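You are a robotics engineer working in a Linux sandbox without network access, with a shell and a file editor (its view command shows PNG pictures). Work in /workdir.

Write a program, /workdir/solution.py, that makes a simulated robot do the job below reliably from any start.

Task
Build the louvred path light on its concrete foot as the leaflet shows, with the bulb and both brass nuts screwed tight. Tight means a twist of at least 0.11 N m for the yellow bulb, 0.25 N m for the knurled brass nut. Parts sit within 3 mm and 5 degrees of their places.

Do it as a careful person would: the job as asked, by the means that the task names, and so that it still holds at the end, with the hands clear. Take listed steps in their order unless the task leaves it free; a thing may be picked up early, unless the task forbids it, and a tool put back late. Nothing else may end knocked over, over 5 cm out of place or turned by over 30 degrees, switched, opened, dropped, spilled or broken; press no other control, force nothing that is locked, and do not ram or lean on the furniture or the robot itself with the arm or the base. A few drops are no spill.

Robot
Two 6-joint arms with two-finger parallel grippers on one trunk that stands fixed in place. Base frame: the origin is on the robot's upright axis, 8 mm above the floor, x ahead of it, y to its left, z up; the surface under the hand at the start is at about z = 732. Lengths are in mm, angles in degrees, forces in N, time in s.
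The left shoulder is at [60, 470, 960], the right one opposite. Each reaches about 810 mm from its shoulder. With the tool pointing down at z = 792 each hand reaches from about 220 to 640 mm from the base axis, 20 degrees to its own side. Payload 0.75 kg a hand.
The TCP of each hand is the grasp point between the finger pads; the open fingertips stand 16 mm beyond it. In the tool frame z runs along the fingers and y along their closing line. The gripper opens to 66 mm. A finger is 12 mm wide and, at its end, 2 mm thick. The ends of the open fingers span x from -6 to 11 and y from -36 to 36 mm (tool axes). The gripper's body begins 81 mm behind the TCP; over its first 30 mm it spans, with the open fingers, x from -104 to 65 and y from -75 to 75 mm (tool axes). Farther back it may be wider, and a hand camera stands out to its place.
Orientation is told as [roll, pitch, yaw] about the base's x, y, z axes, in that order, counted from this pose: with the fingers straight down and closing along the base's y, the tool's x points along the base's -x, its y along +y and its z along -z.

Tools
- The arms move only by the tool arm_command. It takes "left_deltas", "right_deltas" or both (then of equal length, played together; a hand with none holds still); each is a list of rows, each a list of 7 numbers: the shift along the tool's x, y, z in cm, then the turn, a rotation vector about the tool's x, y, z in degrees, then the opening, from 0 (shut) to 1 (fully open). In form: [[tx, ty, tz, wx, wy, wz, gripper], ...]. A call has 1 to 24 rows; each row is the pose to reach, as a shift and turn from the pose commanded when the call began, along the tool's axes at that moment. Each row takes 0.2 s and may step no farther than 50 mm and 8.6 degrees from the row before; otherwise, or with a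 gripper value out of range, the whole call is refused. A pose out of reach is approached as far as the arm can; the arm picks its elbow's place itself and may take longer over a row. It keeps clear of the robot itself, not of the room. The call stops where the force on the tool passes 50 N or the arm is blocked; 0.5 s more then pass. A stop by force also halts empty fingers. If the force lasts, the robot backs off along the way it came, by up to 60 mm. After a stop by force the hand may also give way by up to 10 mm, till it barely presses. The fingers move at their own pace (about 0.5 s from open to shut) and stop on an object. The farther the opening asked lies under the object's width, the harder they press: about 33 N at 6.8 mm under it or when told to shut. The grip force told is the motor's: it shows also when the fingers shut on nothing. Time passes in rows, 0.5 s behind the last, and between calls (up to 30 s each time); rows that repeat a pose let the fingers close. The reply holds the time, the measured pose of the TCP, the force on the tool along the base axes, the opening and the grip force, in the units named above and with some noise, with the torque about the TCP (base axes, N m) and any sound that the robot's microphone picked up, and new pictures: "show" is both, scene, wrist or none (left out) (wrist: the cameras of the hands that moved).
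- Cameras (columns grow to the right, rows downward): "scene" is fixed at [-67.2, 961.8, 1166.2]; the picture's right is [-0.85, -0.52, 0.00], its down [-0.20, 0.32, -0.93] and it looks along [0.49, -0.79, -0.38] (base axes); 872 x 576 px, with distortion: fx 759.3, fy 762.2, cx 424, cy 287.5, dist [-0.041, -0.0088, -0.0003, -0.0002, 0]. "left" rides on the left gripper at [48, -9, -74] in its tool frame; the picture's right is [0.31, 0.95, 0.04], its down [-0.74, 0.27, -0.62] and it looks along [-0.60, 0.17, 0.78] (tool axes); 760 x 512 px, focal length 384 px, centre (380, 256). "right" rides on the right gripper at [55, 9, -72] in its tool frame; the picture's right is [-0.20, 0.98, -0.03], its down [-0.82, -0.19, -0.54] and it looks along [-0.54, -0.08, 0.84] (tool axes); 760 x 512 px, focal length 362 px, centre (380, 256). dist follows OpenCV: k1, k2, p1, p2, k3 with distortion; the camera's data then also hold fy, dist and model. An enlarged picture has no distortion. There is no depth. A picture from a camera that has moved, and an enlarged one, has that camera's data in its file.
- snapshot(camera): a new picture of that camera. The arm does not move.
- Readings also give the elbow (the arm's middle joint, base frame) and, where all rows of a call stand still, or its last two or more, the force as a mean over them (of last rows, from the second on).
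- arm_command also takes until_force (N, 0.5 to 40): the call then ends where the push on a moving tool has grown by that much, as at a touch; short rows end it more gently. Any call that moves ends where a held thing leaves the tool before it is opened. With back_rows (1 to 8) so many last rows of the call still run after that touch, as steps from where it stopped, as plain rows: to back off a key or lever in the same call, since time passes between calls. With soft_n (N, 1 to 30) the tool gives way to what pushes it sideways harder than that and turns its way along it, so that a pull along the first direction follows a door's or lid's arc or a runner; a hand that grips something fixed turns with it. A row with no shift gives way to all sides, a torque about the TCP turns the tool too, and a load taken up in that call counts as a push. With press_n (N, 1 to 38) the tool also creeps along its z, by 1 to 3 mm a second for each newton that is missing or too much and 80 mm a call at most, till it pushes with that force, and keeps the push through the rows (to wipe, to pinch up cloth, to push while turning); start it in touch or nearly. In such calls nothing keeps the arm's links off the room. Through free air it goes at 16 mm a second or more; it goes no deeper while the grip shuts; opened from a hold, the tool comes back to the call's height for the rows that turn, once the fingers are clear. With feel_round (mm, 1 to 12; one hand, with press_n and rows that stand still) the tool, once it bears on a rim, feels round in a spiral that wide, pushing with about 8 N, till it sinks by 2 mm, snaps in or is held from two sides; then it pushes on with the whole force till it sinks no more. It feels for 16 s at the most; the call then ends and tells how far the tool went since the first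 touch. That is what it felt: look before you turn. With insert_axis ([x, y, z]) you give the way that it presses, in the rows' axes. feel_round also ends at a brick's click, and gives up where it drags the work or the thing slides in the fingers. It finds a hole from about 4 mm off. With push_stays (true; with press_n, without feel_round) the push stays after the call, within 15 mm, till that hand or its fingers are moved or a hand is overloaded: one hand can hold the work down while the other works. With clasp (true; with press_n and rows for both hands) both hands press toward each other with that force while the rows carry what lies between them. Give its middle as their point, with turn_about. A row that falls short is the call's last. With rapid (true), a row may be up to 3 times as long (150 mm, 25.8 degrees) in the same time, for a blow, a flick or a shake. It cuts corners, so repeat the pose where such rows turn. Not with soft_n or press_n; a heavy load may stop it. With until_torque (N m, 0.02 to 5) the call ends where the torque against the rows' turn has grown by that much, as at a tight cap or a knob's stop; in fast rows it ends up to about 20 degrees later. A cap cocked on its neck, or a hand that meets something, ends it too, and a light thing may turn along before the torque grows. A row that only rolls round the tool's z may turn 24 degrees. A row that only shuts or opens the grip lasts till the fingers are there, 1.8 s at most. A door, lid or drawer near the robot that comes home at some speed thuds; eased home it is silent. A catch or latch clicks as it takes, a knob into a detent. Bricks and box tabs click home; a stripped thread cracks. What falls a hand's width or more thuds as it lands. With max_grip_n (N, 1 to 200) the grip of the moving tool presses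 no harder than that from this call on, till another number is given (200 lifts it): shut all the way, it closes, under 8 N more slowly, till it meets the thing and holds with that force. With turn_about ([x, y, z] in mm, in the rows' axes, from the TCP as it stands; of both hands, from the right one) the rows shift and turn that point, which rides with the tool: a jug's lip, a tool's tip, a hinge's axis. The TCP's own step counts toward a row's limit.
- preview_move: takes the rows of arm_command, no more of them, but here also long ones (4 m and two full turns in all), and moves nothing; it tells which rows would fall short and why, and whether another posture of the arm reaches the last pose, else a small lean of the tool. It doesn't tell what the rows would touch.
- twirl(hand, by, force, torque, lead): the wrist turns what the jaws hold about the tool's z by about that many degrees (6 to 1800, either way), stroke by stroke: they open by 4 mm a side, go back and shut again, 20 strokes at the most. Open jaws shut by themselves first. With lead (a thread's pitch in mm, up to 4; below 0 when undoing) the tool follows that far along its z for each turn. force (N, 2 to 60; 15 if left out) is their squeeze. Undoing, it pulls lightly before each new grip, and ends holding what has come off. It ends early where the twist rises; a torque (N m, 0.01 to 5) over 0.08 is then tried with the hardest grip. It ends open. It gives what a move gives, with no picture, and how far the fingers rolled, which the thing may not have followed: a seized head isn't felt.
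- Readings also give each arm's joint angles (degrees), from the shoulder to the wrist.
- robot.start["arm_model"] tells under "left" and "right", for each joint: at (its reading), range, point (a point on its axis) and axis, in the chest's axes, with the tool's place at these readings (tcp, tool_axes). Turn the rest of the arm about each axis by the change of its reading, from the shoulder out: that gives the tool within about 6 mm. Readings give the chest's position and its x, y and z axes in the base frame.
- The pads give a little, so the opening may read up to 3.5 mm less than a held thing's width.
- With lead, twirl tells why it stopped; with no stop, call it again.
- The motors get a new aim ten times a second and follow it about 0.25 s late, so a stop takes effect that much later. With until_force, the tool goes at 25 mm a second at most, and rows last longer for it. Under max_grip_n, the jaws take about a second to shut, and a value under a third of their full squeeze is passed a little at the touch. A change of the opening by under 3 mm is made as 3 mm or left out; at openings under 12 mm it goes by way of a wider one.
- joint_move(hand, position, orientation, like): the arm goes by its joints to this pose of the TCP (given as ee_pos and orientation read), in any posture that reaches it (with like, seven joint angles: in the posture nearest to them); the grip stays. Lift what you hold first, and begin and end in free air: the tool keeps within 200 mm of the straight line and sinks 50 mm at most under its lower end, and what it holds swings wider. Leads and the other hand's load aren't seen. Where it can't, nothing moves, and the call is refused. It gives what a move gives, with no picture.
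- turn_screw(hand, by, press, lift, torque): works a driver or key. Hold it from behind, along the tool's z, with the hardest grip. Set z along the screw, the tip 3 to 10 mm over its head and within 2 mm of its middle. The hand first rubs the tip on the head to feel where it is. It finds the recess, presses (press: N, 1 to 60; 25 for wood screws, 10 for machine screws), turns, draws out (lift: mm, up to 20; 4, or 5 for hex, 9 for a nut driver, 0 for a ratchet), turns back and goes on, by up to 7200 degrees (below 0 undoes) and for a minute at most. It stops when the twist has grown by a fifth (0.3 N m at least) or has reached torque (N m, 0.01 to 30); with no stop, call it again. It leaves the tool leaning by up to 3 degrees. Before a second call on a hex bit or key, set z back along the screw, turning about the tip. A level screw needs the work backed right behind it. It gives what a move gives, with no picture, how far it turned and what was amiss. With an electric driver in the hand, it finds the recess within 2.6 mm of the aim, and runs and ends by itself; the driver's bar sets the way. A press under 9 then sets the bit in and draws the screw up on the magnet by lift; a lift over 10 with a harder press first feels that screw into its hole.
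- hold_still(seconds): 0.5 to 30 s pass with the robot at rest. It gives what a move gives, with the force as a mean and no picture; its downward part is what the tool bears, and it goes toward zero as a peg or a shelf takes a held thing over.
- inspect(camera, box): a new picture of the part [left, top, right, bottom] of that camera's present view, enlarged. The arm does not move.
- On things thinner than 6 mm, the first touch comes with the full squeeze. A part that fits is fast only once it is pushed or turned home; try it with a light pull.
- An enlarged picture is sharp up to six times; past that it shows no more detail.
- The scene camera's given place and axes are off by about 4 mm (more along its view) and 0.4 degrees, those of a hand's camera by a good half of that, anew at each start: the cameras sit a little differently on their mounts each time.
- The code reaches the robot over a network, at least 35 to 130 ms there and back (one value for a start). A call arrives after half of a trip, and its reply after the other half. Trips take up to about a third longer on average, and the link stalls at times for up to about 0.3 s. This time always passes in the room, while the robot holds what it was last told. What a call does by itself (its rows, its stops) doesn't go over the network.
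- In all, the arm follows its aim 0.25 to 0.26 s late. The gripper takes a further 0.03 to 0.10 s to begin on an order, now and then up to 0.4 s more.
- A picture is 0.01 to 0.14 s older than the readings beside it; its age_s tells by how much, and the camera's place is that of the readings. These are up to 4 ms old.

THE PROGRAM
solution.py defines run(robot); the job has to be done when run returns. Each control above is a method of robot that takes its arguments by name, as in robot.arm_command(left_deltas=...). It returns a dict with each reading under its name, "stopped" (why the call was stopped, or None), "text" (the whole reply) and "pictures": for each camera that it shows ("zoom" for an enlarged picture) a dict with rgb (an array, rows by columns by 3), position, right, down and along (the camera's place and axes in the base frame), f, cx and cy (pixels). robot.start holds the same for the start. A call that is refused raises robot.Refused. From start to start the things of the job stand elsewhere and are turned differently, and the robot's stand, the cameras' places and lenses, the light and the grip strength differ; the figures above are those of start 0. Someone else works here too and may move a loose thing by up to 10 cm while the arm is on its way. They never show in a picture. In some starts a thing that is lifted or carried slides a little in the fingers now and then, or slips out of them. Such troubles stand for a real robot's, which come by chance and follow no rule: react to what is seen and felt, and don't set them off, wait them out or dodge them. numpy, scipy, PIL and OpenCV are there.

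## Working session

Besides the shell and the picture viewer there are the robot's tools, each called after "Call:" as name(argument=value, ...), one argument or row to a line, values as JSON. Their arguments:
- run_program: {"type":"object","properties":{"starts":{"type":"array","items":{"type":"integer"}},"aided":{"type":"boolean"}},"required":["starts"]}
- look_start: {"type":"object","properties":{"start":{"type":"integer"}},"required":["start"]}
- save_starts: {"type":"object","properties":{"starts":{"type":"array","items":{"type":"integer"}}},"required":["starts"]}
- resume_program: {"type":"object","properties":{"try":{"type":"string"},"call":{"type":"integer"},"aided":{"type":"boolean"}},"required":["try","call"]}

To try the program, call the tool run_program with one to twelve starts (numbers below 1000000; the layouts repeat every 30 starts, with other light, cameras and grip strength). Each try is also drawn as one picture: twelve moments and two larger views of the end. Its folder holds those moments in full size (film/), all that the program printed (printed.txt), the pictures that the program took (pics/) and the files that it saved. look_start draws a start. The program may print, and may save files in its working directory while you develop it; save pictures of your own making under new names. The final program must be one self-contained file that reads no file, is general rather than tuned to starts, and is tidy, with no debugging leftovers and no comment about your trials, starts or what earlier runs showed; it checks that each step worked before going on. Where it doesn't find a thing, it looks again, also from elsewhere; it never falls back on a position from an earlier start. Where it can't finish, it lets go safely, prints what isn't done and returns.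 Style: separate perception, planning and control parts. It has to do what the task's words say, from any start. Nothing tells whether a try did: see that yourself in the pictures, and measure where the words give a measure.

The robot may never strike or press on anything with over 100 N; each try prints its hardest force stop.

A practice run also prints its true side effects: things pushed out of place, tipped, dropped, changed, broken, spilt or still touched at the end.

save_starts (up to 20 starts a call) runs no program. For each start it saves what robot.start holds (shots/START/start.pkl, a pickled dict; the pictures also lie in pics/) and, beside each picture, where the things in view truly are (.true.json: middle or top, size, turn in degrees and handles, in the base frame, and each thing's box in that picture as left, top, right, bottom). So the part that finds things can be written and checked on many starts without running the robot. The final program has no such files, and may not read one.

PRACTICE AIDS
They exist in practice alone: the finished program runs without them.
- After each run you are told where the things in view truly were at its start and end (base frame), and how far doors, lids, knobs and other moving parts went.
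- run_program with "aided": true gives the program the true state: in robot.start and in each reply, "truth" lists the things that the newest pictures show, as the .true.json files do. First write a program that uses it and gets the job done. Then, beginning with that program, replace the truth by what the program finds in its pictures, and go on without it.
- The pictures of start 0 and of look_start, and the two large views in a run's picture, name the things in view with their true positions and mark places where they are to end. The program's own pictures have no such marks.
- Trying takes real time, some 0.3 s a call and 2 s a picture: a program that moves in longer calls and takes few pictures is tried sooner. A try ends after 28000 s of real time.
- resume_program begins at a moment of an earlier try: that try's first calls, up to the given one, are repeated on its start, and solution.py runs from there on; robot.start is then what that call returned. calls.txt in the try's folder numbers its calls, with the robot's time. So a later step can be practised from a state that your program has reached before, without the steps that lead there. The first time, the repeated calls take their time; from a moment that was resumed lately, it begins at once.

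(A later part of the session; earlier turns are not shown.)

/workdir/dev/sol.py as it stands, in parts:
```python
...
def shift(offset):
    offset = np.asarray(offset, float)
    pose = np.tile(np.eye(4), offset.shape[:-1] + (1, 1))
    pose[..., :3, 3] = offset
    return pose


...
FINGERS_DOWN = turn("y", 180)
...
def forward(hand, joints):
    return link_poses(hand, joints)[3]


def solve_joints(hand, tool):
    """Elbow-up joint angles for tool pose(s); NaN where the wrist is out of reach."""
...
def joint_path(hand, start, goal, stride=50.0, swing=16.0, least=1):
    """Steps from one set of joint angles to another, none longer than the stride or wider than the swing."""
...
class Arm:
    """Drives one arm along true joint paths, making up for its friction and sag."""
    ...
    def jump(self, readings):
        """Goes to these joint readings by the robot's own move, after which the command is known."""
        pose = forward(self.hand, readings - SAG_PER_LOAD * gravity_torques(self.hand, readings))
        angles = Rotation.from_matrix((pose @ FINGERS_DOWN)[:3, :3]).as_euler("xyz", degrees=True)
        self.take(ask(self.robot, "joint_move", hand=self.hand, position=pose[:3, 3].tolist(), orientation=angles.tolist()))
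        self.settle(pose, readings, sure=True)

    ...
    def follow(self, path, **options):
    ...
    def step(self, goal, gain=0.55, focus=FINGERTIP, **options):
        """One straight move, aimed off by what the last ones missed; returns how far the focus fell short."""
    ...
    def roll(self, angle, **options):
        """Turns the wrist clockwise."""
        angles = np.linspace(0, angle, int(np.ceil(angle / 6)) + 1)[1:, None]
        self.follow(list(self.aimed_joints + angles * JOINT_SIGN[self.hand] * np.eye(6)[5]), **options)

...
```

```bash
cd /workdir && cat src/e_paths.py src/f_grasps.py
```

```text
# =====================================================================================
# Planning: free paths and viewpoints
# =====================================================================================

JOINT_RANGE = np.array([[-110, -40, 30, -100, 12, -168], [110, 66, 158, 100, 121, 168]], float)
FINGER_FACES = [np.unique(ConvexHull(piece).equations.round(6), axis=0) for piece in FINGER_PIECES]
BODY_CORNERS = np.vstack([lattice(*box.T) for box in BODY_BOXES])
STAND = np.vstack([lattice([80, 120, 158], np.arange(-600, 600, 8), [790, 850])]
                  + [SHOULDER[hand] + radius * circle(24) + UP * z
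                     for hand in HANDS for radius, z in ((90, -80), (55, -30), (55, 30))])
TRAVEL_GAP = 18.0


def strain(joints):
    """How awkward a posture is: about 0 in mid-range, 1 at a limit, infinite beyond it."""
    spare = np.nan_to_num(np.minimum(joints - JOINT_RANGE[0], JOINT_RANGE[1] - joints), nan=-1.0)
    return np.where((spare > 0).all(-1), np.exp(-np.abs(spare) / 14).sum(-1), np.inf)


def gripper_distance(points, opening):
    """Distance (rather less than more) of points in the tool frame from the gripper."""
    folded = np.column_stack([points[:, 0], np.abs(points[:, 1]) - opening / 2, points[:, 2], np.ones(len(points))])
    folded = folded[(np.abs(folded[:, :3] - [0, 12, -32]) < [70, 55, 90]).all(1)]
    gaps = [(faces @ folded.T).max(0) for faces in FINGER_FACES]
    gaps += [np.maximum(low - points, points - high).T.max(0) for low, high in BODY_BOXES]
    return np.concatenate(gaps).min(initial=40.0)


def joint_path(hand, start, goal, stride=50.0, swing=16.0, least=1):
    """Steps from one set of joint angles to another, none longer than the stride or wider than the swing."""
    for count in itertools.count(least):
        path = np.linspace(start, goal, count + 1)
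        poses = forward(hand, path)
        steps = inverse(poses[:-1]) @ poses[1:]
        if norm(steps[:, :3, 3]).max() <= stride and norm(rotation_vector(steps)).max() <= swing:
            return list(path[1:])


def straight_path(model, start, goal, stride, swing=6.0):
    """Joint angles along the straight way between two poses of the tool."""
    step = inverse(start) @ goal
    count = int(max(norm(step[:3, 3]) / stride, norm(rotation_vector(step)) / swing)) + 1
    return list(model.solve(np.array([blend(start, goal, (i + 1) / count) for i in range(count)])))


@dataclass
class Space:
    """The room that one arm has among some points, with its opening and its load (posed in the tool frame)."""
    model: ArmModel
    bench: Bench
    points: np.ndarray
    opening: float = FULL_OPENING
    load: Part = None

    @cached_property
    def outline(self):
        finger = np.vstack(FINGER_PIECES) + [0, self.opening / 2, 0]
        return np.vstack([finger, finger * [1, -1, 1], BODY_CORNERS] + ([self.load.skin[::3]] if self.load else []))

    def gap(self, tool):
        """The least distance of the gripper and its load from anything."""
        near = apply(inverse(tool), self.points[norm(self.points - apply(tool, [0, 0, -60])) < 210])
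        outline = apply(tool, self.outline)
        gap = min(gripper_distance(near, self.opening), (outline[:, 2] - self.bench.ground(outline)).min())
        if self.load:
            return self.load.distance(near[norm(near - self.load.centre) < self.load.size + 40]).min(initial=gap)
        return gap

    def arm_gap(self, joints):
        told = forward(self.model.hand, joints - self.model.errors[:6])
        own = gripper_distance(apply(inverse(told), STAND), FULL_OPENING) - 10
        _, elbow, wrist, tool = self.model.stand() @ np.array(link_poses(self.model.hand, joints))
        offsets = self.points[self.points[:, 2] > min(wrist[2, 3], elbow[2, 3]) - 90] - elbow[:3, 3]
        aside = offsets - np.clip(offsets @ elbow[:3, 0], 0, FOREARM)[:, None] * elbow[:3, 0]
        return min(own, self.gap(tool), (norm(aside) - FOREARM_RADIUS).min(initial=40.0))

    def way_gap(self, tools):
        """The least gap over some poses of the tool; minus infinity if one is out of reach."""
        postures, least = self.model.solve(np.asarray(tools)), np.inf
        if not np.isfinite(strain(postures)).all():
            return -np.inf
        for joints in postures:
            least = min(least, self.arm_gap(joints))
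            if least < 0:
                break
        return least

    def at_height(self, joints, height):
        """The posture with the tool at that height: straight up where the arm reaches, else by the shoulder."""
        tool = self.model.tool(joints)
        moved = self.model.solve(raised(tool, height - tool[2, 3]))
        if np.isfinite(strain(moved)):
            return moved
        reach = norm((tool[:3, 3] - SHOULDER[self.model.hand])[:2])
        return joints - [0, np.degrees((height - tool[2, 3]) / reach), 0, 0, 0, 0]

    def is_free(self, corners, gap=TRAVEL_GAP):
        return all(self.arm_gap(joints) > gap for start, goal in zip(corners, corners[1:])
                   for joints in joint_path(self.model.hand, start, goal, 14, 8))

    def exit(self, joints, level):
        """Corners of a free way up till hand and load are above a level: straight, or first a little aside."""
        tool = self.model.tool(joints)
        gap = min(self.arm_gap(joints) - 1, TRAVEL_GAP / 3)
        height = tool[2, 3] + max(level - apply(tool, self.outline)[:, 2].min(), 0)
        for aside in np.vstack([np.zeros(3), 20 * circle(8), 50 * circle(8)]):
            corner = self.model.solve(shift(aside) @ tool)
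            if np.isfinite(strain(corner)) or not aside.any():
                corners = [corner, self.at_height(corner, height)]
                if self.is_free([joints, *corners], gap):
                    return corners
        return None

    def crossing(self, start, goal):
        """Corners of a free way across that climbs as late as it can and comes down as soon as it can."""
        low, high = self.model.tool(np.array([start, goal]))[:, 2, 3]
        if low > high:
            return self.crossing(goal, start)[::-1]
        for joints in np.linspace(goal, start, 14):
            corners = [self.at_height(joints, low), self.at_height(joints, high), goal]
            if np.isfinite(strain(corners[0])) and self.is_free(corners) and self.is_free([corners[0], start]):
                return [start, *corners]
        return []

    def route(self, start, goal, level):
        """Corners of a free way between two postures (up, across above the level, down); a load is kept low."""
        tools = self.model.tool(np.array([start, goal]))
        lowest = min(apply(tool, self.outline)[:, 2].min() for tool in tools)
        if norm((tools[1] - tools[0])[:2, 3]) < 50 or lowest > level:
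            gap = min(self.arm_gap(start) - 1, self.arm_gap(goal) - 1, TRAVEL_GAP)
            if self.is_free([start, goal], TRAVEL_GAP if np.abs(goal - start).max() > 12 else gap):
                return [goal]
            level = lowest + 20
        first = None
        for height in level + np.arange(0, 300, 20):
            up, down = self.exit(start, height), self.exit(goal, height)
            first = first or up
            if not (up and down and self.is_free([up[-1], down[-1]])):
                continue
            low_way = self.crossing(first[-1], down[-1]) if self.load else []
            return [*(first + low_way if low_way else up), *down[::-1], goal]
        return None

    def viewpoints(self, target, distance, directions):
        """Postures from which the camera sees the target ahead of the fingers, best first, for each direction."""
        mount = self.model.mount()
        sight = pose_along(mount[:3, :3] @ [0.0, -0.36, 1.0], mount[:3, 3]) @ shift([0, 0, distance])
        for direction in directions:
            tools = pose_along(-direction, target) @ turn("z", np.arange(0, 360, 15)) @ inverse(sight)
            postures = self.model.solve(tools)
            costs = strain(postures) + 0.5 * (1 + tools[:, 2, 2]) + np.abs(postures[:, 5]) / 600
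            order = [i for i in np.argsort(costs) if np.isfinite(costs[i]) and tools[i, 2, 2] < -0.4]
            yield next((postures[i] for i in order if self.arm_gap(postures[i]) > TRAVEL_GAP), None)
# =====================================================================================
# Planning: grasps, transfers and screwing strokes
# =====================================================================================

APPROACH = 45.0   # the fingers come in straight over this distance
LIFT = 30.0       # and a part leaves and meets the bench straight over this one
HOVER = 22.0      # a part is lined up this far above its guide
LEAST_GAP = 1.2
NECK_IN_SIGHT = 53.0
STROKE_STEP = 5.0
WORK_REACH = 430.0  # the distance from the shoulder at which a hand is most nimble


@dataclass(frozen=True)
class Grip:
    """Where the fingers meet a part, and how far the tool may swing from its axis about their closing line."""
    height: float
    width: float
    depth: float
    swings: tuple
    offset: float = 0.0
    lean: float = 0.0
    spreads: bool = False
    cost: float = 0.0

    def pose(self, scale, swing, ahead=2.5):
        return (shift([0, scale * self.offset, scale * self.height]) @ turn("x", self.lean) @ turn("y", swing)
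                @ FINGERS_DOWN @ shift([-ahead, 0, -self.depth]))

    def opening(self, scale, margin):
        """The opening that leaves each finger that far off the part."""
        return min(scale * self.width + (-2 if self.spreads else 2) * margin, FULL_OPENING)


GRIPS = {
    FOOT: [Grip(52.0, 26.5, 12.0, (0, 60))],
    TUBE: [Grip(19.0, 15.0, 14.0, (0, 130)), Grip(14.1, 28.2, 14.0, (0, 0), lean=90.0, cost=1.0)],
    NUT: [Grip(8.5, 21.4, 13.0, (0, 110)), Grip(7.5, 15.0, 14.0, (0, 0), lean=90.0, cost=1.0)],
    BULB: [Grip(GLOBE_HEIGHT, 2 * GLOBE_RADIUS, 9.0, (0, 140))],
    JAR: [Grip(60.0, 53.2, 10.0, (0, 100)), Grip(28.0, 53.2, 10.0, (110, 180), cost=0.3)],
    HOOD: [Grip(34.5, 17.0, 13.0, (0, 60))],
    # A louvre's skirt is too slanted to pinch: hook under its rim where that stands free, or spread in its hole.
    RING: [Grip(8.4, 39.0, 12.0, (0, 40), offset=side * 46.5, lean=side * -20.0) for side in (-1, 1)]
    + [Grip(13.0, 46.2, 12.0, (0, 20), spreads=True, cost=0.8), Grip(13.0, 44.0, 11.0, (30, 50), spreads=True, cost=4.0)],
}


def symmetries(part):
    """The motions that leave a part as it was."""
    if part.shape.has_twins:
        return turn("z", [0, 180])
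    spins = turn("z", np.arange(0, 360, 15))
    if part.shape not in (TUBE, NUT):
        return spins
    return np.vstack([spins, shift(UP * part.scale * part.shape.height) @ turn("x", 180) @ spins])


def grasps_of(part):
    """Pairs of a grip and the tool's pose in the part's frame."""
    spins = np.arange(0, 180, 10) if part.shape.has_twins else [0]
    return [(grip, turn("z", spin) @ grip.pose(part.scale, swing)) for grip in GRIPS[part.shape] for spin in spins
            for swing in range(-170, 181, 10) if grip.swings[0] <= abs(swing) <= grip.swings[1]]


def posture_cost(model, tools):
    tilt = angle_between(tools[..., :3, 2], -UP)
    costs, fair = np.full(tilt.shape, np.inf), tilt < 66
    joints = model.solve(tools[fair])
    costs[fair] = strain(joints) + np.nan_to_num(joints[:, 5] / 300) ** 2 + (tilt[fair] / 65) ** 3
    return costs


def gap_cost(gap):
    return np.inf if gap < LEAST_GAP else 0.12 * max(4.5 - gap, 0) ** 2


@dataclass
class Hold:
    """A hand at a part: where part and tool are, the free pose before it, and the opening on the way."""
    hand: str
    grip: Grip
    pose: np.ndarray
    tool: np.ndarray
    before: np.ndarray
    opening: float
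    cost: float


class Holds:
    """The ways for one arm to hold a part, by pose and grasp. Each is checked for room when first wanted.

    The ways lead from each pose to the free pose before it; without them the tool comes along its fingers.
    """

    def __init__(self, space, part, grasps, poses, ways=None):
        self.space, self.part, self.grasps, self.poses, self.ways = space, part, grasps, np.array(poses), ways
        self.local = symmetries(part) @ np.array([pose for _, pose in grasps])[:, None]
        own = [grip.cost + gap_cost(1 + gripper_distance(apply(inverse(pose), part.scale * part.shape.skin),
                                                         grip.opening(part.scale, 5))) for grip, pose in grasps]
        self.options = np.array([posture_cost(space.model, pose @ self.local) for pose in self.poses])
        self.burden(np.reshape(own, (-1, 1)) / 2)
        self.checked = {}

    def burden(self, costs):
        """Adds costs by pose, grasp and symmetry."""
        self.options += costs
        self.costs = self.options.min(2)
        return self

    def confirm(self, place, grasp):
        """The cheapest hold, if it was checked before; else checks it, which may raise its cost, and gives None."""
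        key = place, grasp, self.options[place, grasp].argmin()
        if key in self.checked:
            return self.checked[key]
        grip, tool = self.grasps[grasp][0], self.poses[place] @ self.local[key[1:]]
        way = -APPROACH * tool[:3, 2] if self.ways is None else self.ways[place]
        tools = shift(np.linspace(0, way, int(norm(way) / 14) + 2)) @ tool
        gap, opening = -np.inf, None
        for margin in (5.5, 3.2):
            trial = replace(self.space, opening=grip.opening(self.part.scale, margin))
            room = min(trial.way_gap(tools), margin)
            gap, opening = (room, trial.opening) if room > gap else (gap, opening)
            if not -2 < room < 3.2:
                break
        self.options[key] += gap_cost(gap)
        self.costs[place, grasp] = self.options[place, grasp].min()
        self.checked[key] = Hold(self.space.model.hand, grip, self.poses[place], tool, tools[-1], opening,
                                 self.options[key])
        return None


def cheapest(costs):
    return np.unravel_index(costs.argmin(), costs.shape)


def settled(part):
    """The part's pose, spun (where that changes nothing) so that one closing line of its grasps is level."""
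    if part.shape.has_twins or abs(part.axis[2]) > 0.95:
        return part.pose
    return pose_along(part.axis, part.pose[:3, 3], UP)


def resting_poses(scene, part):
    """Poses in which the part can be set down on free patches of the board, with a cost for tight ones."""
    bench, radius, length = scene.bench, part.scale * part.shape.radius, part.scale * part.shape.height
    spots = apply(bench.board, lattice(np.arange(-120, 121, 12), np.arange(-300, 301, 12), [0]))
    lane = np.linspace(scene.foot.pose[:3, 3], scene.station[:3, 3], 10)[:, None] + 20 * UP
    points = np.vstack([scene.points(part), *(lane + 35 * circle(12)), *(lane + 72 * circle(40))])
    room = cKDTree(points[points[:, 2] > bench.top + 2, :2]).query(spots[:, :2])[0] - radius
    room = np.minimum(room, 1.5 * (bench.inset(spots) - min(radius, 22)))
    chosen = []
    for i in np.argsort(-room):
        if room[i] > 7 and all(norm(spots[i] - spots[j]) > 45 for j in chosen):
            chosen.append(i)
    standing = [] if part.shape is BULB else turn("z", np.arange(0, 180, 20) if part.shape.has_twins else [0])
    lying = [] if part.shape.has_twins else (turn("z", np.arange(0, 180 if part.shape in (TUBE, NUT) else 360, 45))
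                                             @ shift([length / 2, 0, radius]) @ turn("y", -90))
    options = [(shift(spots[i]) @ pose, cost + 8 / (room[i] - reach)) for i in chosen
               for poses, cost, reach in ((standing, 0, 0), (lying, 1, max(length / 2 - radius, 0)))
               for pose in poses if room[i] - reach > 7]
    return [pose for pose, _ in options], np.array([cost for _, cost in options])


def seat_holds(space, scene, part, seat, grasps):
    """The holds in which a part can be let go at its seat; one that slides down its guide may be let go higher."""
    foot, heights = scene.foot, [seat.height]
    if seat.shape is TUBE:
        heights = np.arange(seat.height, ROD_TOP - 14, 12.0)
    elif seat.shape is RING:
        heights = seat.entry - np.array([8.0, 6.5, 5.0])
    elif seat.shape in THREADS:
        heights = [seat.height + THREADS[seat.shape].length - 1]
    start = HOVER + (SOCKET_TOP + BULB.height - 20 if seat.shape is JAR else seat.entry)
    holds = Holds(space, part, grasps, [seat.pose(foot, height) for height in heights],
                  [foot.scale * (start - height) * foot.axis for height in heights])
    if seat.shape is BULB:  # the camera has to see its neck past the globe
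        eyes = np.array([pose @ space.model.mount() for _, pose in grasps])[:, :3, 3]
        holds.burden(np.where(angle_between(eyes - UP * GLOBE_HEIGHT, UP) < NECK_IN_SIGHT, np.inf, 0)[:, None])
    return holds.burden(np.subtract(heights, heights[0])[:, None, None] / 30)


class Itinerary:
    """Plans a part's way to its seat: straight there, or by way of a resting place where it is grasped anew."""

    DETOUR = 1.2
    UNPROVEN = 12.0

    def __init__(self, scene, models, worker, part, seat):
        self.scene, self.worker, self.part, self.seat = scene, worker, part, seat
        self.spaces = {hand: Space(model, scene.bench, scene.points(part)) for hand, model in models.items()}
        self.grasps = grasps_of(part)

    def at_seat(self, grasps):
        return seat_holds(self.spaces[self.worker], self.scene, self.part, self.seat, grasps)

    @cached_property
    def mounts(self):
        return self.at_seat(self.grasps)

    @cached_property
    def rests(self):
        return resting_poses(self.scene, self.part)

    @cached_property
    def regrasps(self):
        return Holds(self.spaces[self.worker], self.part, self.grasps, self.rests[0])

    @staticmethod
    def straight(picks, mounts):
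        """The cheapest pick (if any is wanted) and mount with one grasp, as (cost, pick, mount)."""
        for _ in range(3000):
            costs = mounts.costs + (picks.costs if picks else 0)
            place, grasp = cheapest(costs)
            if not np.isfinite(costs[place, grasp]):
                break
            pick = picks.confirm(0, grasp) if picks else True
            if pick and (mount := mounts.confirm(place, grasp)):
                return costs[place, grasp], pick, mount
        return np.inf, None, None

    def by_rest(self, hand, picks, grasps):
        """The cheapest pick (if any is wanted) and rest, counting the way on from there, as (cost, pick, rest)."""
        poses, tightness = self.rests
        if not poses:
            return np.inf, None, None
        puts = Holds(self.spaces[hand], self.part, grasps, poses, [UP * LIFT] * len(poses)).burden(tightness[:, None, None])
        rough = self.UNPROVEN + np.abs(norm(puts.poses[:, :2, 3] - SHOULDER[self.worker][:2]) - 450) / 60
        for _ in range(4000):
            onward = self.regrasps.costs + (self.mounts.costs.min(0) if self.seat else 0)
            costs = puts.costs + (picks.costs if picks else 0) + np.minimum(onward.min(1), rough)[:, None]
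            place, grasp = cheapest(costs)
            if not np.isfinite(costs[place, grasp]):
                break
            pick, again = picks.confirm(0, grasp) if picks else True, onward[place].argmin()
            if not (pick and (put := puts.confirm(place, grasp))):
                continue
            if onward[place, again] > rough[place] or self.regrasps.confirm(place, again) and (
                    not self.seat or self.mounts.confirm(self.mounts.costs[:, again].argmin(), again)):
                return costs[place, grasp] + self.DETOUR, pick, put
        return np.inf, None, None

    def first_leg(self, shunned=()):
        """The pick to begin with and whether it leads straight to the seat; None if the part cannot be grasped."""
        picks = {hand: Holds(space, self.part, self.grasps, [settled(self.part)]) for hand, space in self.spaces.items()}
        for failed in shunned:
            holds = picks[failed.hand]
            tools = (holds.poses[0] @ holds.local)[..., :3, :3]
            holds.burden(1.5 * np.exp(4 * ((tools * failed.tool[:3, :3]).sum((-1, -2)) - 3)))
        legs = [(*self.straight(picks[self.worker], self.mounts), True)] if self.seat else []
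        if not legs or legs[0][0] > 3.0:
            legs += [(*self.by_rest(hand, holds, self.grasps), False) for hand, holds in picks.items()
                     if np.isfinite(holds.costs).any()]
        cost, pick, _, direct = min(legs, key=lambda leg: leg[0], default=(np.inf, None, None, False))
        return cost, pick, direct


def distance_from_way(points, start, ends):
    """The least level distance of some points from the straight way to each end."""
    offsets, ways = points[:, :2] - start[:2], ends[:, :2] - start[:2]
    shares = np.clip(ways @ offsets.T / (norm(ways)[:, None] ** 2 + 1e-6), 0, 1)
    return norm(offsets - shares[..., None] * ways[:, None]).min(1)


def plan_station(scene, hand):
    """Where on the board the hand can work on the foot from straight above, and the parts that lie in the way."""
    bench, foot = scene.bench, scene.foot
    start, radius = foot.pose[:3, 3], foot.scale * FOOT.radius
    spots = apply(bench.board, lattice(np.arange(-90, 91, 10), np.arange(-100, 261, 10), [0]))
    if foot.axis[2] > 0.999 and bench.inset(start) > 35:
        spots = np.vstack([start, spots])
    length = norm(spots - start)
    reach = norm((spots - SHOULDER[hand])[:, :2]) - WORK_REACH
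    costs = (reach / 55) ** 2 + np.maximum(reach - 75, 0) / 4 + length / 200 + (length > 0)
    loose, blocks = scene.loose(), []
    for part in loose + bench.fixtures:
        now = distance_from_way(part.skin, start, start[None])[0]
        blocks.append(distance_from_way(part.skin, start, spots) < min(radius + 7, now - 0.5))
        room = cKDTree(part.skin[:, :2]).query(spots[:, :2])[0] - radius
        costs += np.where(blocks[-1], 2.5, 1.5 * np.clip(1 - room / 35, 0, 1)) if part in loose else 99 * blocks[-1]
    best = costs.argmin()
    return pose_along(UP, spots[best], foot.pose[:3, 0]), [part for part, block in zip(loose, blocks) if block[best]]


def plan_slide(scene, model, station):
    """The hold on the foot's socket with which it can be slid to the station, or None."""
    foot, grip = scene.foot, GRIPS[FOOT][0]
    opening = grip.opening(foot.scale, 5)
    local = np.vstack(symmetries(foot) @ np.array([pose for _, pose in grasps_of(foot)])[:, None])
    costs = posture_cost(model, foot.pose @ local) + posture_cost(model, station @ local)
    space, holds = Space(model, scene.bench, scene.points(foot), opening), []
    for i in np.flatnonzero(np.isfinite(costs)):
        approach = local[i] @ shift(np.linspace(0, -APPROACH * UP, 4))
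        approach = np.vstack([approach, raised(approach[-1], 30)[None], raised(approach[-1], 60)[None]])
        gap = min(gripper_distance(apply(inverse(tool), foot.scale * FOOT.skin), opening) for tool in approach)
        cost = costs[i] + gap_cost(gap)
        if cost < min((hold.cost for hold in holds), default=np.inf):
            way = [blend(foot.pose, station, t) @ local[i] for t in np.linspace(0, 1, 12)]
            if space.way_gap([*way, *foot.pose @ approach[:4], *station @ approach[:4]]) > 4:
                holds.append(Hold(model.hand, grip, foot.pose, way[0], foot.pose @ approach[3], opening, cost))
    return holds[-1] if holds else None


def plan_stroke(space, part):
    """The tool's poses (in the part's frame) for a long clockwise stroke about the part's axis."""
    local = turn("z", np.arange(360, -360, -STROKE_STEP)) @ GRIPS[part.shape][0].pose(part.scale, 0, 0)
    joints = space.model.solve(part.pose @ local)
    fair = np.tile([abs(posture[5]) < 145 and space.arm_gap(posture) > 1.8 for posture in np.split(joints, 2)[0]], 2)
    runs, count = ndimage.label(fair)
    strokes = [np.flatnonzero(runs == n + 1)[1:-1] for n in range(count)]
    return local[max(strokes, key=lambda run: len(run) - np.abs(joints[run, 5]).max() / 90, default=[])]
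```

```bash
cd /workdir && cat dev/dbg.py dev/use dev/build.sh dev/ed.py dev/sm dev/lr; ls runs | tail -40; cat solution.py
```

```text
np.set_printoptions(precision=1, suppress=True, linewidth=200)
DBG = dict(calls=0, snaps=0)
def say(*x):
    f = lambda v: '%.2f' % v if isinstance(v, (float, np.floating)) else '(' + ' '.join('%.1f' % a for a in np.ravel(v)) + ')' if isinstance(v, np.ndarray) else str(v)
    print(DBG['calls'], *map(f, x), file=open('log.txt', 'a'))
def state(a):
    h, r = a.hand, a.reply
    return 'w %s %s F%s T%s %s' % (a.width, r[h + '_finger_force'], r[h + '_contact_force'], r[h + '_wrist_torque'], [l[:90] for l in r['text'].split('\n') if not l.startswith(('left','right','chest','clock'))] or '')
def snap(v, parts, size=320):
    import os; os.makedirs('snaps', exist_ok=True); DBG['snaps'] += 1
    p = parts[0]; c = v.project(p.centre); l = apply(inverse(v.pose), p.centre); r = min(1.15 * v.focal * (p.size + 6) * norm(l) / l[2] ** 2, 0.55 * v.rgb.shape[1]); k = size / 2 / r
    A = np.array([[k, 0, size / 2 - k * c[0]], [0, k, size / 2 - k * c[1]]]); im = cv2.warpAffine((255 * (v.rgb / 255.) ** 0.7).astype(np.uint8), A, (size, size), flags=cv2.INTER_CUBIC)
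    for q in parts:
        for u in (v.project(visible_contour(q, v, [o for o in parts if o is not q and o.shape is not JAR])[0]) * k + A[:, 2]).round().astype(int):
            if 0 <= u[0] < size and 0 <= u[1] < size: im[u[1], u[0] - 1:u[0] + 1] = (255, 0, 0)
    cv2.putText(im, str(DBG['snaps']), (3, 18), 0, .6, (0, 255, 255), 2); cv2.imwrite('snaps/%d.png' % DBG['snaps'], im[..., ::-1])
    return '#%d' % DBG['snaps']
import pickle, glob, sys, types
class Counted:
    def __init__(s, r): s.r = r
    def __getattr__(s, n):
        f = getattr(s.r, n)
        if n in ('start', 'Refused'): return f
        def g(**k):
            r = f(**k); DBG['calls'] += 1; return r
        return g
def dump_survey():
    import os
    pickle.dump(({}, DBG.pop('log')), open('log.pkl' if not os.path.exists('log.pkl') else 'log%d.pkl' % DBG['calls'], 'wb'))
def mark(job, name=None):
    class P(pickle.Pickler):
        def persistent_id(s, o): return o.name if isinstance(o, Shape) else 'robot' if isinstance(o, Counted) else None
    P(open('state%d.pkl' % DBG['calls'], 'wb')).dump(job); say('MARK', name) if name else say('MARK', job.to_do[0].shape.name, 't', job.worker.reply['clock'])
def load_state(run, call, robot=None):
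    SH = {s.name: s for s in (FOOT, JAR, RING, HOOD, TUBE, NUT, BULB, PEG, HOLDER)}
    class U(pickle.Unpickler):
        def persistent_load(s, n): return SH.get(n, robot)
    return U(open(glob.glob(f'/workdir/runs/{run}*/state{call}.pkl')[0], 'rb')).load()
RESUME = None
def resumed(robot):
    DBG['calls'] = RESUME[-1]; job = load_state(*RESUME[:2], robot)
    for a in job.arms.values(): a.press = np.zeros(3)
    if len(RESUME) > 2:
        for a in job.arms.values(): a.take(robot.start); a.settle(forward(a.hand, a.readings), a.readings, False); a.opening = a.width
        job.stale = True
    work(job)
def truth(arm, names=('foot', 'nut')):
    if not DBG.get('truth'): return ''
    names = DBG['truth']; r = arm.robot.snapshot(camera='scene')
    return ' '.join('%s%s/%s/%s' % (t['name'].split()[-1], t['centre'], t['yaw'], t.get('tilt')) for t in r.get('truth') or [] if 'size' in t and t['name'].split()[-1] in names and t['centre'][2] > 790).replace('.0', '')
Job.surveys = 0
#!/bin/bash
# builds, and points solution.py at the debug build; optional: run and call to resume
cd /workdir; dev/build.sh; python3 -c "import sys; sys.path.insert(0,'dev'); import sol" || exit
{ echo "import sys; sys.path.insert(0,'/workdir/dev')"; echo "import sol"; [ -n "$1" ] && echo "sol.RESUME=('$1',$2)"; echo "def run(robot): sol.run(robot)"; } > solution.py
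#!/bin/bash
# joins the parts into one file; with a second argument the debug lines go
cd /workdir; python3 - "${1:-dev/sol.py}" "$2" <<'PY'
import glob,sys
s='\n\n\n'.join(open(f).read().strip('\n') for f in sorted(glob.glob('src/*.py')))+'\n'
if sys.argv[2]: s=''.join(l for l in s.splitlines(True) if not l.rstrip().endswith('#D'))
else: s+='\n\n'+open('dev/dbg.py').read()
open(sys.argv[1],'w').write(s)
PY
def sub(f,a,b,n=1):
    import glob
    f=glob.glob(f'/workdir/src/{f}*')[0] if '/' not in f else f
    s=open(f).read(); assert a in s,(f,a); open(f,'w').write(s.replace(a,b,n))
def between(f,a,b,new):
    """replaces from a up to (not including) b"""
    import glob
    f=glob.glob(f'/workdir/src/{f}*')[0] if '/' not in f else f
    s=open(f).read(); i=s.index(a); j=s.index(b,i+1) if b else len(s); open(f,'w').write(s[:i]+new+s[j:])
#!/bin/bash
# short account of each try of a run
n=${1:-$(ls /workdir/runs | tail -1 | cut -c1-3)}
for d in /workdir/runs/$n*; do echo "== $(basename $d) $(grep MARK $d/log.txt | awk '{printf "%s%s ",substr($3,1,1),$1}')"; grep 'TROUBLE\|!!\|tight' $d/log.txt | grep -v 'torque grew' | sed 's/; the commanded.*//; s/ 0\./ ./g; s/  */ /g' | cut -c1-150 | uniq -f1 | head -${2:-12}; done
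#!/bin/bash
# log lines of a try between two calls
/workdir/dev/lg /workdir/runs/${1/_/_start} | awk -v a=$2 -v b=$3 '$1>=a && $1<=b' | sed 's/; the comm.*//; s/ F\[.*//' | grep -v "${4:-   at }" | cut -c1-160
021_start7
022_start6
023_start6
024_start6
025_start6
026_start6
027_start0
027_start1
028_start1
028_start5
028_start8
028_start9
029_start1
030_start9
031_start9
032_start9
033_start9
034_start9
035_start9
036_start9
037_start9
038_start9
039_start2
039_start3
039_start4
039_start5
039_start7
039_start9
040_start5
041_start9
042_start10
042_start11
042_start2
042_start3
042_start4
042_start6
043_start10
044_start10
045_start10
046_start10
import sys; sys.path.insert(0,'/workdir/dev')
import sol
sol.RESUME=('042_start10',517)
def run(robot): sol.run(robot)
sol.PATIENCE=0
```

```bash
cd /workdir && cut -c1-230 runs/046_start10/log.txt | grep -v '   at ' | head -150
```

```text
517 MARK nut t 623.40
517 take nut (436.2 -90.6 751.3) 2.07 left True
519   look nut (-0.3 0.2 0.2) 0.42 0.66 #1
524   closed in (0.7 -0.7 -0.1)
525   grasped w 20.0 32.5 F[-11.5, 14.3, 3.1] T[-0.12, -0.19, 0.04] 
527   lifted (-0.1 0.0 0.7)
528   load nut (0.2 -0.3 -0.7) (-0.1 -0.2 0.1) 0.71 #2
531   load nut (0.2 -0.2 -0.2) (-0.0 0.4 0.1) 0.69 #3
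536   rod 16 (0.2 -0.4 -0.2) 0.81 #4 #5
539   load nut (0.3 -0.0 -0.5) (-0.0 -0.3 0.0) 0.71 #6
542   reached 137.02 134.50
547   seat nut (0.2 0.2 1.3) 0.21 0.76 #7
553   closed in (0.1 0.2 -0.3)
557    see (0.1 -1.5 -0.9) 0.75 137.25
561    grip 2 (0.2 0.2 0.2) (0.2 0.0 14.1) 19.60 
584    stroke 0.00 -0.01 (-0.7 -0.0 -1.3) 19.20 [-0.9, 0.0, 5.5] 
589    see (-0.4 0.2 -0.6) 0.78 136.62
591    grip 0 (-0.3 0.6 0.8) (-0.7 0.3 14.9) 20.00 
614    stroke 0.00 0.03 (0.9 -0.0 0.2) 20.00 [5.5, -4.6, 10.6] 
619    see (0.3 -0.3 -0.4) 0.79 136.16
621    grip 0 (0.4 0.5 0.2) (0.3 0.0 14.0) 20.00 
644    stroke 0.00 0.08 (-0.3 -0.0 -1.3) 19.20 [3.6, -3.0, 7.7] 
649    see (-0.0 0.1 -0.8) 0.80 135.37
651    grip 0 (-0.4 -0.2 0.1) (-0.6 -0.2 14.0) 20.00 
674    stroke 0.00 0.02 (0.3 -0.2 -0.8) 20.00 [2.0, -1.2, 6.3] 
679    see (0.2 -0.4 -0.7) 0.78 134.61
681    grip 0 (-0.4 1.0 0.3) (-0.8 0.4 14.3) 20.00 
704    stroke 0.00 0.04 (0.9 -0.2 -0.5) 20.00 [-0.2, -0.9, 4.3] 
709    see (0.8 -0.6 -0.5) 0.77 134.06
712    grip 1 (0.3 0.1 0.9) (0.3 -0.2 14.7) 19.20 
735    stroke 0.00 0.04 (-0.1 0.1 -0.4) 19.20 [1.6, -1.1, 5.9] 
740    see (0.2 0.0 -0.9) 0.78 133.19
742    grip 0 (-0.3 0.7 0.1) (-0.6 0.2 13.8) 20.00 
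765    stroke 0.00 0.04 (0.9 -0.2 -1.3) 20.00 [0.4, -0.5, 5.3] 
770    see (0.6 -0.6 -0.8) 0.76 132.36
773    grip 1 (-0.3 0.2 -0.5) (-0.8 -0.3 12.9) 19.60 
796    stroke 0.00 0.07 (0.4 -0.3 -1.7) 19.20 [-2.3, 1.9, 4.8] 
801    see (-0.3 -0.6 -0.7) 0.75 131.64
805    grip 2 (-0.3 -0.5 0.1) (-0.3 -0.6 14.1) 20.00 
828    stroke 0.00 0.02 (0.3 -0.4 -0.6) 20.00 [1.1, -0.9, 6.4] 
833    see (0.1 -0.4 -0.6) 0.76 131.03
839    grip 4 (0.7 -0.0 -0.7) (0.4 -0.5 13.3) 20.00 
857    snug 0.17 (-0.6 -0.1 -1.6) 
877   tight? 10 0.18 0.22 0.22 0.22 0.28 0.29 0.34 0.25 0.27 0.27 0.27 0.24 (-0.5 1.4 -3.2) [-2.2, 1.3, 11.0] 
882    see (-0.9 0.5 -0.6) 0.78 130.39
887    grip 3 (-0.0 -0.2 0.5) (-0.3 -0.4 14.5) 20.00 
893   tight? 16 -0.05 -0.00 0.02 -0.07 -0.00 -0.08 (-0.5 1.6 -3.9) [0.2, -1.7, 14.8] 
894    snug 0.26 (-0.2 1.6 -4.7) 
899    see (-0.2 -0.2 0.3) 0.78 130.64
901    grip 0 (-0.2 0.5 -1.8) (-0.7 0.1 13.8) 20.00 
907   tight? 16 -0.01 -0.01 -0.02 -0.03 -0.05 -0.06 (-0.1 0.7 -4.6) [-0.2, -3.6, 14.1] 
912    see (-0.1 -0.3 0.4) 0.80 131.03
917    grip 3 (-0.3 0.5 1.3) (-0.6 0.1 15.3) 20.00 
919    snug 0.28 (-0.4 -1.0 0.1) 
926   tight? 16 0.11 0.18 0.22 0.21 0.17 0.17 0.18 (-0.7 -0.5 -4.5) [-1.9, -4.8, 13.2] 
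931    see (-0.6 0.6 -0.3) 0.80 130.76
934    grip 1 (-0.5 0.8 0.2) (-0.9 0.2 14.4) 20.00 
940   tight? 6 0.13 0.12 0.08 0.05 0.04 -0.02 (0.0 -0.2 -0.4) [1.0, -2.3, 7.9] 
945    see (0.4 -0.3 0.1) 0.78 130.91
947    grip 0 (-0.3 -0.2 -0.0) (-0.5 -0.3 14.2) 20.00 
953   tight? 13 0.08 0.09 0.03 0.01 -0.03 -0.04 (-0.0 0.5 -2.8) [-2.3, -0.3, 12.4] 
954    snug 0.23 (-0.0 1.0 -3.5) 
961   tight? 13 0.17 0.25 0.27 0.31 0.28 0.29 0.31 (-0.5 0.9 -4.5) [3.8, -7.4, 15.6] 
966 station (0.0 0.0 0.0) []
970   foot (1.5 1.0 0.1) (0.3 -0.0 -3.9) 0.52 0.44 0.48 #8 #9
971   seat nut (-0.1 -0.1 0.6) 0.57 0.77 #10
971 MARK nut t 1080.80
971 take nut (542.6 -114.7 751.4) 3.41 right False
974   look nut (-0.1 0.1 0.1) 0.31 0.70 #11
982   closed in (0.1 0.4 0.5)
983   grasped w 19.2 33.2 F[-3.7, -2.9, 2.3] T[-0.25, 0.2, -0.03] 
985   lifted (-0.8 -0.1 1.3)
986   load nut (0.9 0.0 -0.6) (0.1 -0.4 -0.0) 0.72 #12
988   load nut (0.2 0.0 -0.3) (0.0 0.2 -0.0) 0.75 #13
995   closed in (0.0 -0.5 1.2)
1001   look nut (0.9 1.9 0.1) 0.21 0.70 #14
1001 take nut (357.6 17.9 751.2) 0.50 left True
1004   look nut (-0.4 0.2 0.1) 0.15 0.62 #15
1012   closed in (0.4 -0.2 0.9)
1013   grasped w 20.0 33.0 F[-2.3, 4.3, 3.3] T[0.09, 0.21, 0.01] 
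1015   lifted (0.0 0.4 0.5)
1016   load nut (1.2 -0.3 0.3) (-0.2 -0.2 0.1) 0.69 #16
1019   load nut (0.3 -0.2 -0.4) (-0.1 0.7 0.1) 0.76 #17
1024   rod 10 (-2.5 1.0 -0.9) 0.73 #18 #19
1027   load nut (0.1 -0.0 -0.3) (-0.0 -0.4 0.0) 0.78 #20
1030   reached 137.66 134.50
1035   seat nut (-1.3 2.1 0.5) 0.44 0.72 #21
1041   closed in (0.1 0.2 -0.3)
1045    see (0.6 -0.4 -0.7) 0.77 136.61
1051    grip 4 (0.9 -0.6 -2.7) (0.3 -0.3 12.1) 20.00 
1074    stroke 0.00 0.04 (-0.6 -0.2 -3.5) 20.00 [-7.8, 3.9, 5.3] 
1079    see (0.4 0.0 -0.5) 0.77 136.12
1082    grip 1 (-0.4 0.5 -1.2) (-0.4 0.1 12.9) 20.00 
1105    stroke 0.00 0.03 (1.5 0.2 -2.3) 20.00 [0.0, 1.5, 6.9] 
1110    see (1.6 0.4 -0.7) 0.75 135.42
1114    grip 2 (-0.1 0.3 -0.4) (-0.3 0.1 13.7) 20.00 
1137    stroke 0.00 0.05 (1.0 -0.1 -1.9) 19.20 [-1.7, 2.1, 4.0] 
1142    see (0.9 -0.3 -0.9) 0.77 134.49
1146    grip 2 (-0.1 0.1 -0.5) (-0.7 0.0 14.3) 20.00 
1169    stroke 0.00 0.06 (1.5 0.0 -1.2) 19.20 [-7.1, 4.6, 5.8] 
1174    see (1.6 -0.5 -1.0) 0.75 133.47
1178    grip 2 (-0.5 0.7 -0.2) (-2.6 1.1 16.3) 19.20 
1182    snug 0.13 (1.9 -1.8 2.0) 
1188   tight? 10 0.01 0.01 0.02 0.02 0.03 0.04 (2.1 -1.8 1.6) [-2.1, 3.6, 15.0] 
1198    stroke 97.79 0.10 (5.1 2.0 0.7) 19.20 [-3.9, 5.4, 6.2] 
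1203    see (7.5 -0.8 -0.1) 0.73 133.31
1208    grip 3 (-0.1 -0.0 0.0) (-1.1 -0.4 14.6) 19.20 
1231    stroke 0.00 0.05 (2.0 -0.8 -1.1) 19.20 [1.3, 1.6, 8.6] 
1236    see (3.2 -1.5 -0.5) 0.76 132.80
1242    grip 4 (-0.1 -0.3 -1.5) (-1.7 0.0 13.5) 20.00 
1265    stroke 0.00 0.04 (3.6 -1.1 -2.5) 20.00 [2.8, -0.1, 10.7] 
1270    see (5.3 -2.2 -1.0) 0.71 131.83
1276    grip 4 (-0.6 0.2 -0.3) (-3.0 -0.5 15.3) 19.20 
1299    stroke 0.00 0.04 (4.6 -0.8 -1.2) 19.20 [-2.8, 4.5, 3.0] 
1304    see (6.2 -2.7 -0.4) 0.72 131.41
1309    grip 3 (-0.4 0.3 0.0) (-3.3 0.3 15.3) 20.00 
1332    stroke 0.00 0.07 (4.5 -2.0 -0.8) 19.20 [0.2, 2.6, 2.6] 
1337    see (6.1 -4.1 -0.4) 0.72 131.01
1342    grip 3 (-0.0 -0.0 -0.3) (-3.1 0.3 14.9) 20.00 
1362    stroke 34.78 0.03 (4.9 -1.8 -1.2) 19.20 [1.5, 1.9, 4.7] 
1367    see (6.7 -4.1 -1.0) 0.75 130.03
1372    grip 3 (-0.3 -0.1 -0.5) (-3.5 0.2 14.9) 20.00 
1386    snug 0.20 (4.4 -2.1 -1.0) 
1387   tight? 10 0.13 (5.3 -2.4 -1.4) [-14.9, 10.9, 12.3] 
1392    see (8.9 -5.6 0.2) 0.71 130.23
1398    grip 4 (0.1 -0.8 -0.7) (-3.6 0.0 15.5) 20.00 
1399    snug 0.24 (3.9 -4.5 -0.5) 
1404    see (6.9 -7.4 0.3) 0.75 130.54
1409    grip 3 (-0.4 0.3 0.1) (-4.2 0.4 15.8) 19.20 
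1410   tight? 10 0.10 (4.0 -3.6 -0.1) [-9.4, 9.2, 11.4] 
1415    see (7.0 -5.7 0.5) 0.78 131.02
1420    grip 3 (-0.1 -0.4 -0.1) (-3.2 0.3 16.0) 19.20 
1421    snug 0.31 (3.9 -3.7 -0.0) 
1426    see (6.5 -6.2 0.3) 0.76 131.31
1432    grip 4 (-0.2 0.1 0.0) (-3.2 1.8 17.6) 19.20 
1435   tight? 10 -0.08 -0.01 -0.05 (4.7 -2.9 -1.7) [9.4, -1.4, 17.6] 
1440    see (6.8 -3.4 0.1) 0.78 131.35
1445    grip 3 (-0.1 0.4 0.6) (-3.8 1.9 17.9) 19.60 
1446    snug 0.21 (5.9 -3.8 1.0) 
1451    see (8.7 -5.1 0.0) 0.76 131.39
1457    grip 4 (-0.9 0.0 0.4) (-4.4 1.4 18.3) 19.60 
1458   tight? 10 -0.10 (5.1 -3.6 0.6) [-11.0, 10.2, 9.8] 
1463    see (6.0 -3.7 0.1) 0.78 131.52
1468    grip 3 (0.1 -0.1 -1.9) (-1.0 2.7 18.3) 19.20 
1470 TROUBLE a pose is out of reach
```

```bash
cd /workdir && ls /tmp/src_039 && sed -n '/^class Screwing/,$p' /tmp/src_039/h_handling.py; ls runs/046_start10 runs/046_start10/film | head -40; head -c 1500 runs/046_start10/calls.txt; ls dev
```

```text
a_geometry.py
a_shapes.py
b_calibration.py
c_outline.py
d_finding.py
e_paths.py
f_grasps.py
g_control.py
h_handling.py
i_job.py
class Screwing:
    """Runs a part down its thread stroke by stroke and tightens it, bearing down so that the foot stays put."""

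    LIGHT_GRIP = 18.0
    WRIST_FRICTION = 0.05  # N m

    def __init__(self, hands, arm, part):
        self.hands, self.scene, self.arm, self.part = hands, hands.scene, arm, part
        self.grip = GRIPS[part.shape][0]
        self.opening = self.grip.opening(part.scale, 3)
        self.stroke = plan_stroke(Space(arm.model, self.scene.bench, self.scene.points(part), self.opening),
                                  part.at(self.scene.mounted[part].pose(self.scene.foot)))
        if len(self.stroke) < 5:
            raise Trouble(f"there is no room to turn the {part.shape.name}")
        self.sweep = STROKE_STEP * (len(self.stroke) - 1)
        self.frame = self.scene.foot.pose[:3, :3]
        self.start = arm.model.solve(self.pose(0))  # the joints at which the present stroke began

    def pose(self, step):
        return make_pose(self.frame, self.part.pose[:3, 3]) @ self.stroke[step]

    def run(self):
        arm, thread = self.arm, THREADS[self.part.shape]
        expected = int(360 * thread.turns / self.sweep) + 2
        self.hands.go(arm, raised(self.pose(-1), APPROACH), self.opening)
        self.hands.close_in(arm, self.pose(-1), UP)
        try:
            for count in range(2 * expected):
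                self.regrip()
                if count > expected and self.tighten(thread.tight) or self.run_down() and self.tighten(thread.tight):
                    return
                self.ease_off()
            raise Trouble(f"the {self.part.shape.name} does not come tight")
        finally:
            self.ease_off()
            self.hands.let_go(arm, self.opening, raised(arm.tool, LIFT))

    def ease_off(self):
        self.arm.bear_down(0)
        self.arm.set_opening(self.arm.opening)

    def regrip(self):
        """Opens, turns back, centres the fingers on the part as seen from both ends of the stroke, and shuts them."""
        arm, part = self.arm, self.part
        arm.set_opening(self.opening, max_grip_n=200)
        views = [arm.picture(part.centre, part.size + 15)]
        arm.follow(joint_path(arm.hand, arm.aimed_joints, np.r_[arm.aimed_joints[:5], self.start[5]], swing=22), rapid=True)
        views.append(arm.picture(part.centre, part.size + 15))
        seen, backing = track(part, views, self.scene.screens(part), ON_THREAD)
        say('   see', seen.centre - part.centre, backing, self.scene.foot.local(seen.pose[:3, 3])[2], *[snap(v, [seen]) for v in views if backing < .55])  #D
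        if backing < CONVINCING[part.shape.name]:
            raise Trouble(f"the {part.shape.name} is not between the fingers")
        self.scene.move_lamp(shift((seen.centre - part.centre) * [1, 1, 0]))
        part.pose = shift(seen.centre - part.centre) @ part.pose
        for n in range(4):
            miss = arm.step(self.pose(0), np.array([0.55, 0.55, 0.25])) @ self.pose(0)[:3, :3]
            if (np.abs(miss) < [0.6, 1.2, 2.0]).all():
                break
        self.start = arm.joints
        arm.bear_down(0)
        arm.set_opening(0, max_grip_n=self.LIGHT_GRIP)
        say('   grip', n, miss, apply(inverse(arm.tool), part.centre), arm.width, truth(arm))  #D
        if abs(arm.width - part.scale * self.grip.width) > 4:
            raise Trouble(f"the fingers missed the {part.shape.name}")

    @property
    def stroke_left(self):
        return self.sweep - abs(self.arm.aimed_joints[5] - self.start[5])

    def run_down(self):
        """Turns briskly, with a grip so light that it cannot strip the thread; tells whether the twist rose."""
        arm = self.arm
        arm.bear_down(4)
        try:
            arm.roll(max(self.stroke_left, 1), 8.0, until_torque=0.12, max_grip_n=self.LIGHT_GRIP)
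        except Trouble as stop:
            if "torque" not in str(stop):
                raise
            return True
        say('   stroke', arm.twisting, (arm.tool - self.pose(0))[:3, 3], arm.width, arm.reply[arm.hand + '_contact_force'][2], truth(arm))  #D
        return arm.twisting > 0.15

    def tighten(self, tight):
        """Turns on by small steps with the full grip; tells whether the twist got well above what counts as tight."""
        arm, twists, means = self.arm, [], [0.0] * 5
        arm.bear_down(12)
        arm.set_opening(0, max_grip_n=200)
        while self.stroke_left > 0 and arm.tool[2, 3] > self.pose(0)[2, 3] - 4.5:
            arm.roll(1.5 if means[-1] > 0.1 else 2.5, 3.0)
            twists.append(arm.twisting - self.WRIST_FRICTION)
            means.append(sum(twists[-3:]) / 3)
            if twists[-1] > tight + 0.18 or means[-1] > tight + 0.12:
                say('  tight', *twists, (arm.tool - self.pose(0))[:3, 3], arm.reply[arm.hand + '_contact_force'][2], truth(arm))  #D
                return True
            if len(twists) > 5 and (means[-1] < 0.04 or max(means[-5:]) < max(means[:-5]) + 0.005):
                break
        say('  tight?', *twists, (arm.tool - self.pose(0))[:3, 3], arm.reply[arm.hand + '_contact_force'][2], truth(arm))  #D
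        return max(means) > tight + 0.06
runs/046_start10:
calls.txt
film
film.png
log.txt
pics
printed.txt
snaps
solution.py
state517.pkl
state971.pkl

runs/046_start10/film:
00_623s.png
01_692s.png
02_729s.png
03_808s.png
04_897s.png
05_995s.png
06_1048s.png
07_1163s.png
08_1290s.png
09_1430s.png
10_1506s.png
11_1601s.png
1 2.1 s joint_move
2 3.8 s joint_move
3 5.0 s arm_command
4 7.2 s arm_command
5 9.5 s arm_command
6 11.5 s arm_command
7 13.8 s arm_command
8 16.0 s arm_command
9 18.3 s arm_command
10 20.1 s arm_command
11 22.6 s arm_command
12 24.3 s arm_command
13 26.3 s arm_command
14 28.6 s arm_command
15 31.2 s arm_command
16 33.3 s arm_command
17 37.3 s arm_command
18 39.8 s arm_command
19 71.4 s arm_command
20 74.0 s arm_command
21 74.1 s inspect
22 77.2 s arm_command
23 77.3 s inspect
24 81.5 s arm_command
25 81.6 s inspect
26 82.8 s arm_command
27 83.8 s arm_command
28 84.7 s arm_command
29 85.5 s arm_command
30 86.4 s arm_command
31 87.9 s arm_command
32 88.7 s arm_command
33 90.0 s arm_command
34 90.0 s inspect
35 95.7 s arm_command
36 97.7 s arm_command
37 97.8 s inspect
38 98.9 s arm_command
39 99.7 s arm_command
40 99.8 s inspect
41 100.8 s arm_command
42 101.7 s arm_command
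43 102.5 s arm_command
44 103.3 s arm_command
45 105.2 s arm_command
46 106.0 s arm_command
47 107.0 s arm_command
48 108.0 s arm_command
49 108.1 s inspect
50 113.4 s arm_command
51 114.6 s arm_command
52 115.7 s arm_command
53 116.5 s arm_command
54 117.3 s arm_command
55 118.1 s arm_command
56 118.9 s arm_command
57 119.0 s inspect
58 120.4 s arm_command
59 120.5 s inspect
60 121.4 s arm_command
61 122.2 s arm_command
62 123.0 s arm_command
63 124.3 s arm_command
64 127.2 s arm_command
65 128.0 s arm_command
66 129.3 s arm_command
67 129.4 s inspect
68 130.9 s arm_command
69 131.0 s inspect
70 131.9 s ar__pycache__
a.png
a.txt
b.txt
build.sh
data.py
dbg.py
design.py
ed.py
evalcal.py
exp.py
fing.py
fitk.py
lg
lib.py
lr
m1.png
m2.png
m3.png
m4.png
mkbench.py
mont.py
pics.py
plot.py
sfm.py
sheet.py
sheet_left_0.png
sheet_left_12.png
sheet_left_16.png
sheet_left_4.png
sheet_left_8.png
sheet_right_0.png
sheet_right_12.png
sheet_right_16.png
sheet_right_4.png
sheet_right_8.png
sheet_scene_0.png
sheet_scene_12.png
sheet_scene_16.png
sheet_scene_4.png
sheet_scene_8.png
sm
sn
sol.py
t.py
t1.py
t2.py
t3.py
tfind.py
tk.py
top.py
tplan.py
use
```

```bash
cd /workdir && dev/use && cat > solution.py <<'E'
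import sys; sys.path.insert(0,'/workdir/dev')
from sol import *
import pickle
def run(robot):
    arm = Arm(robot, 'left'); log = []
    def rec(tag): log.append((tag, arm.command.copy(), arm.readings.copy(), arm.reply['left_contact_force'], arm.reply['left_wrist_torque'], arm.reply['clock']))
    q0 = solve_joints('left', shift([400, 130, 980]) @ FINGERS_DOWN); q0[5] = 130
    def probe(tag):
        for d in ([0, 0, 10], [0, 0, 0], [0, 0, -10], [0, 0, 0], [8, -8, 0], [0, 0, 0], [-8, 8, 0], [0, 0, 0], [8, 8, 0], [0, 0, 0], [-8, -8, 0], [0, 0, 0]):
            arm.step(shift(d) @ forward('left', q0), gain=0); rec(tag)
    arm.jump(q0); rec('jump'); probe('p0')
    for n in range(8):
        for i in range(22): arm.roll(12); rec('roll')
        arm.follow(joint_path('left', arm.aimed_joints, q0, swing=22), rapid=True); rec('back')
    probe('p1')
    arm.jump(q0); rec('jump'); probe('p2')
    print(arm.reply['text'])
    pickle.dump(log, open('exp.pkl', 'wb'))
E
```

```text
(no output)
```

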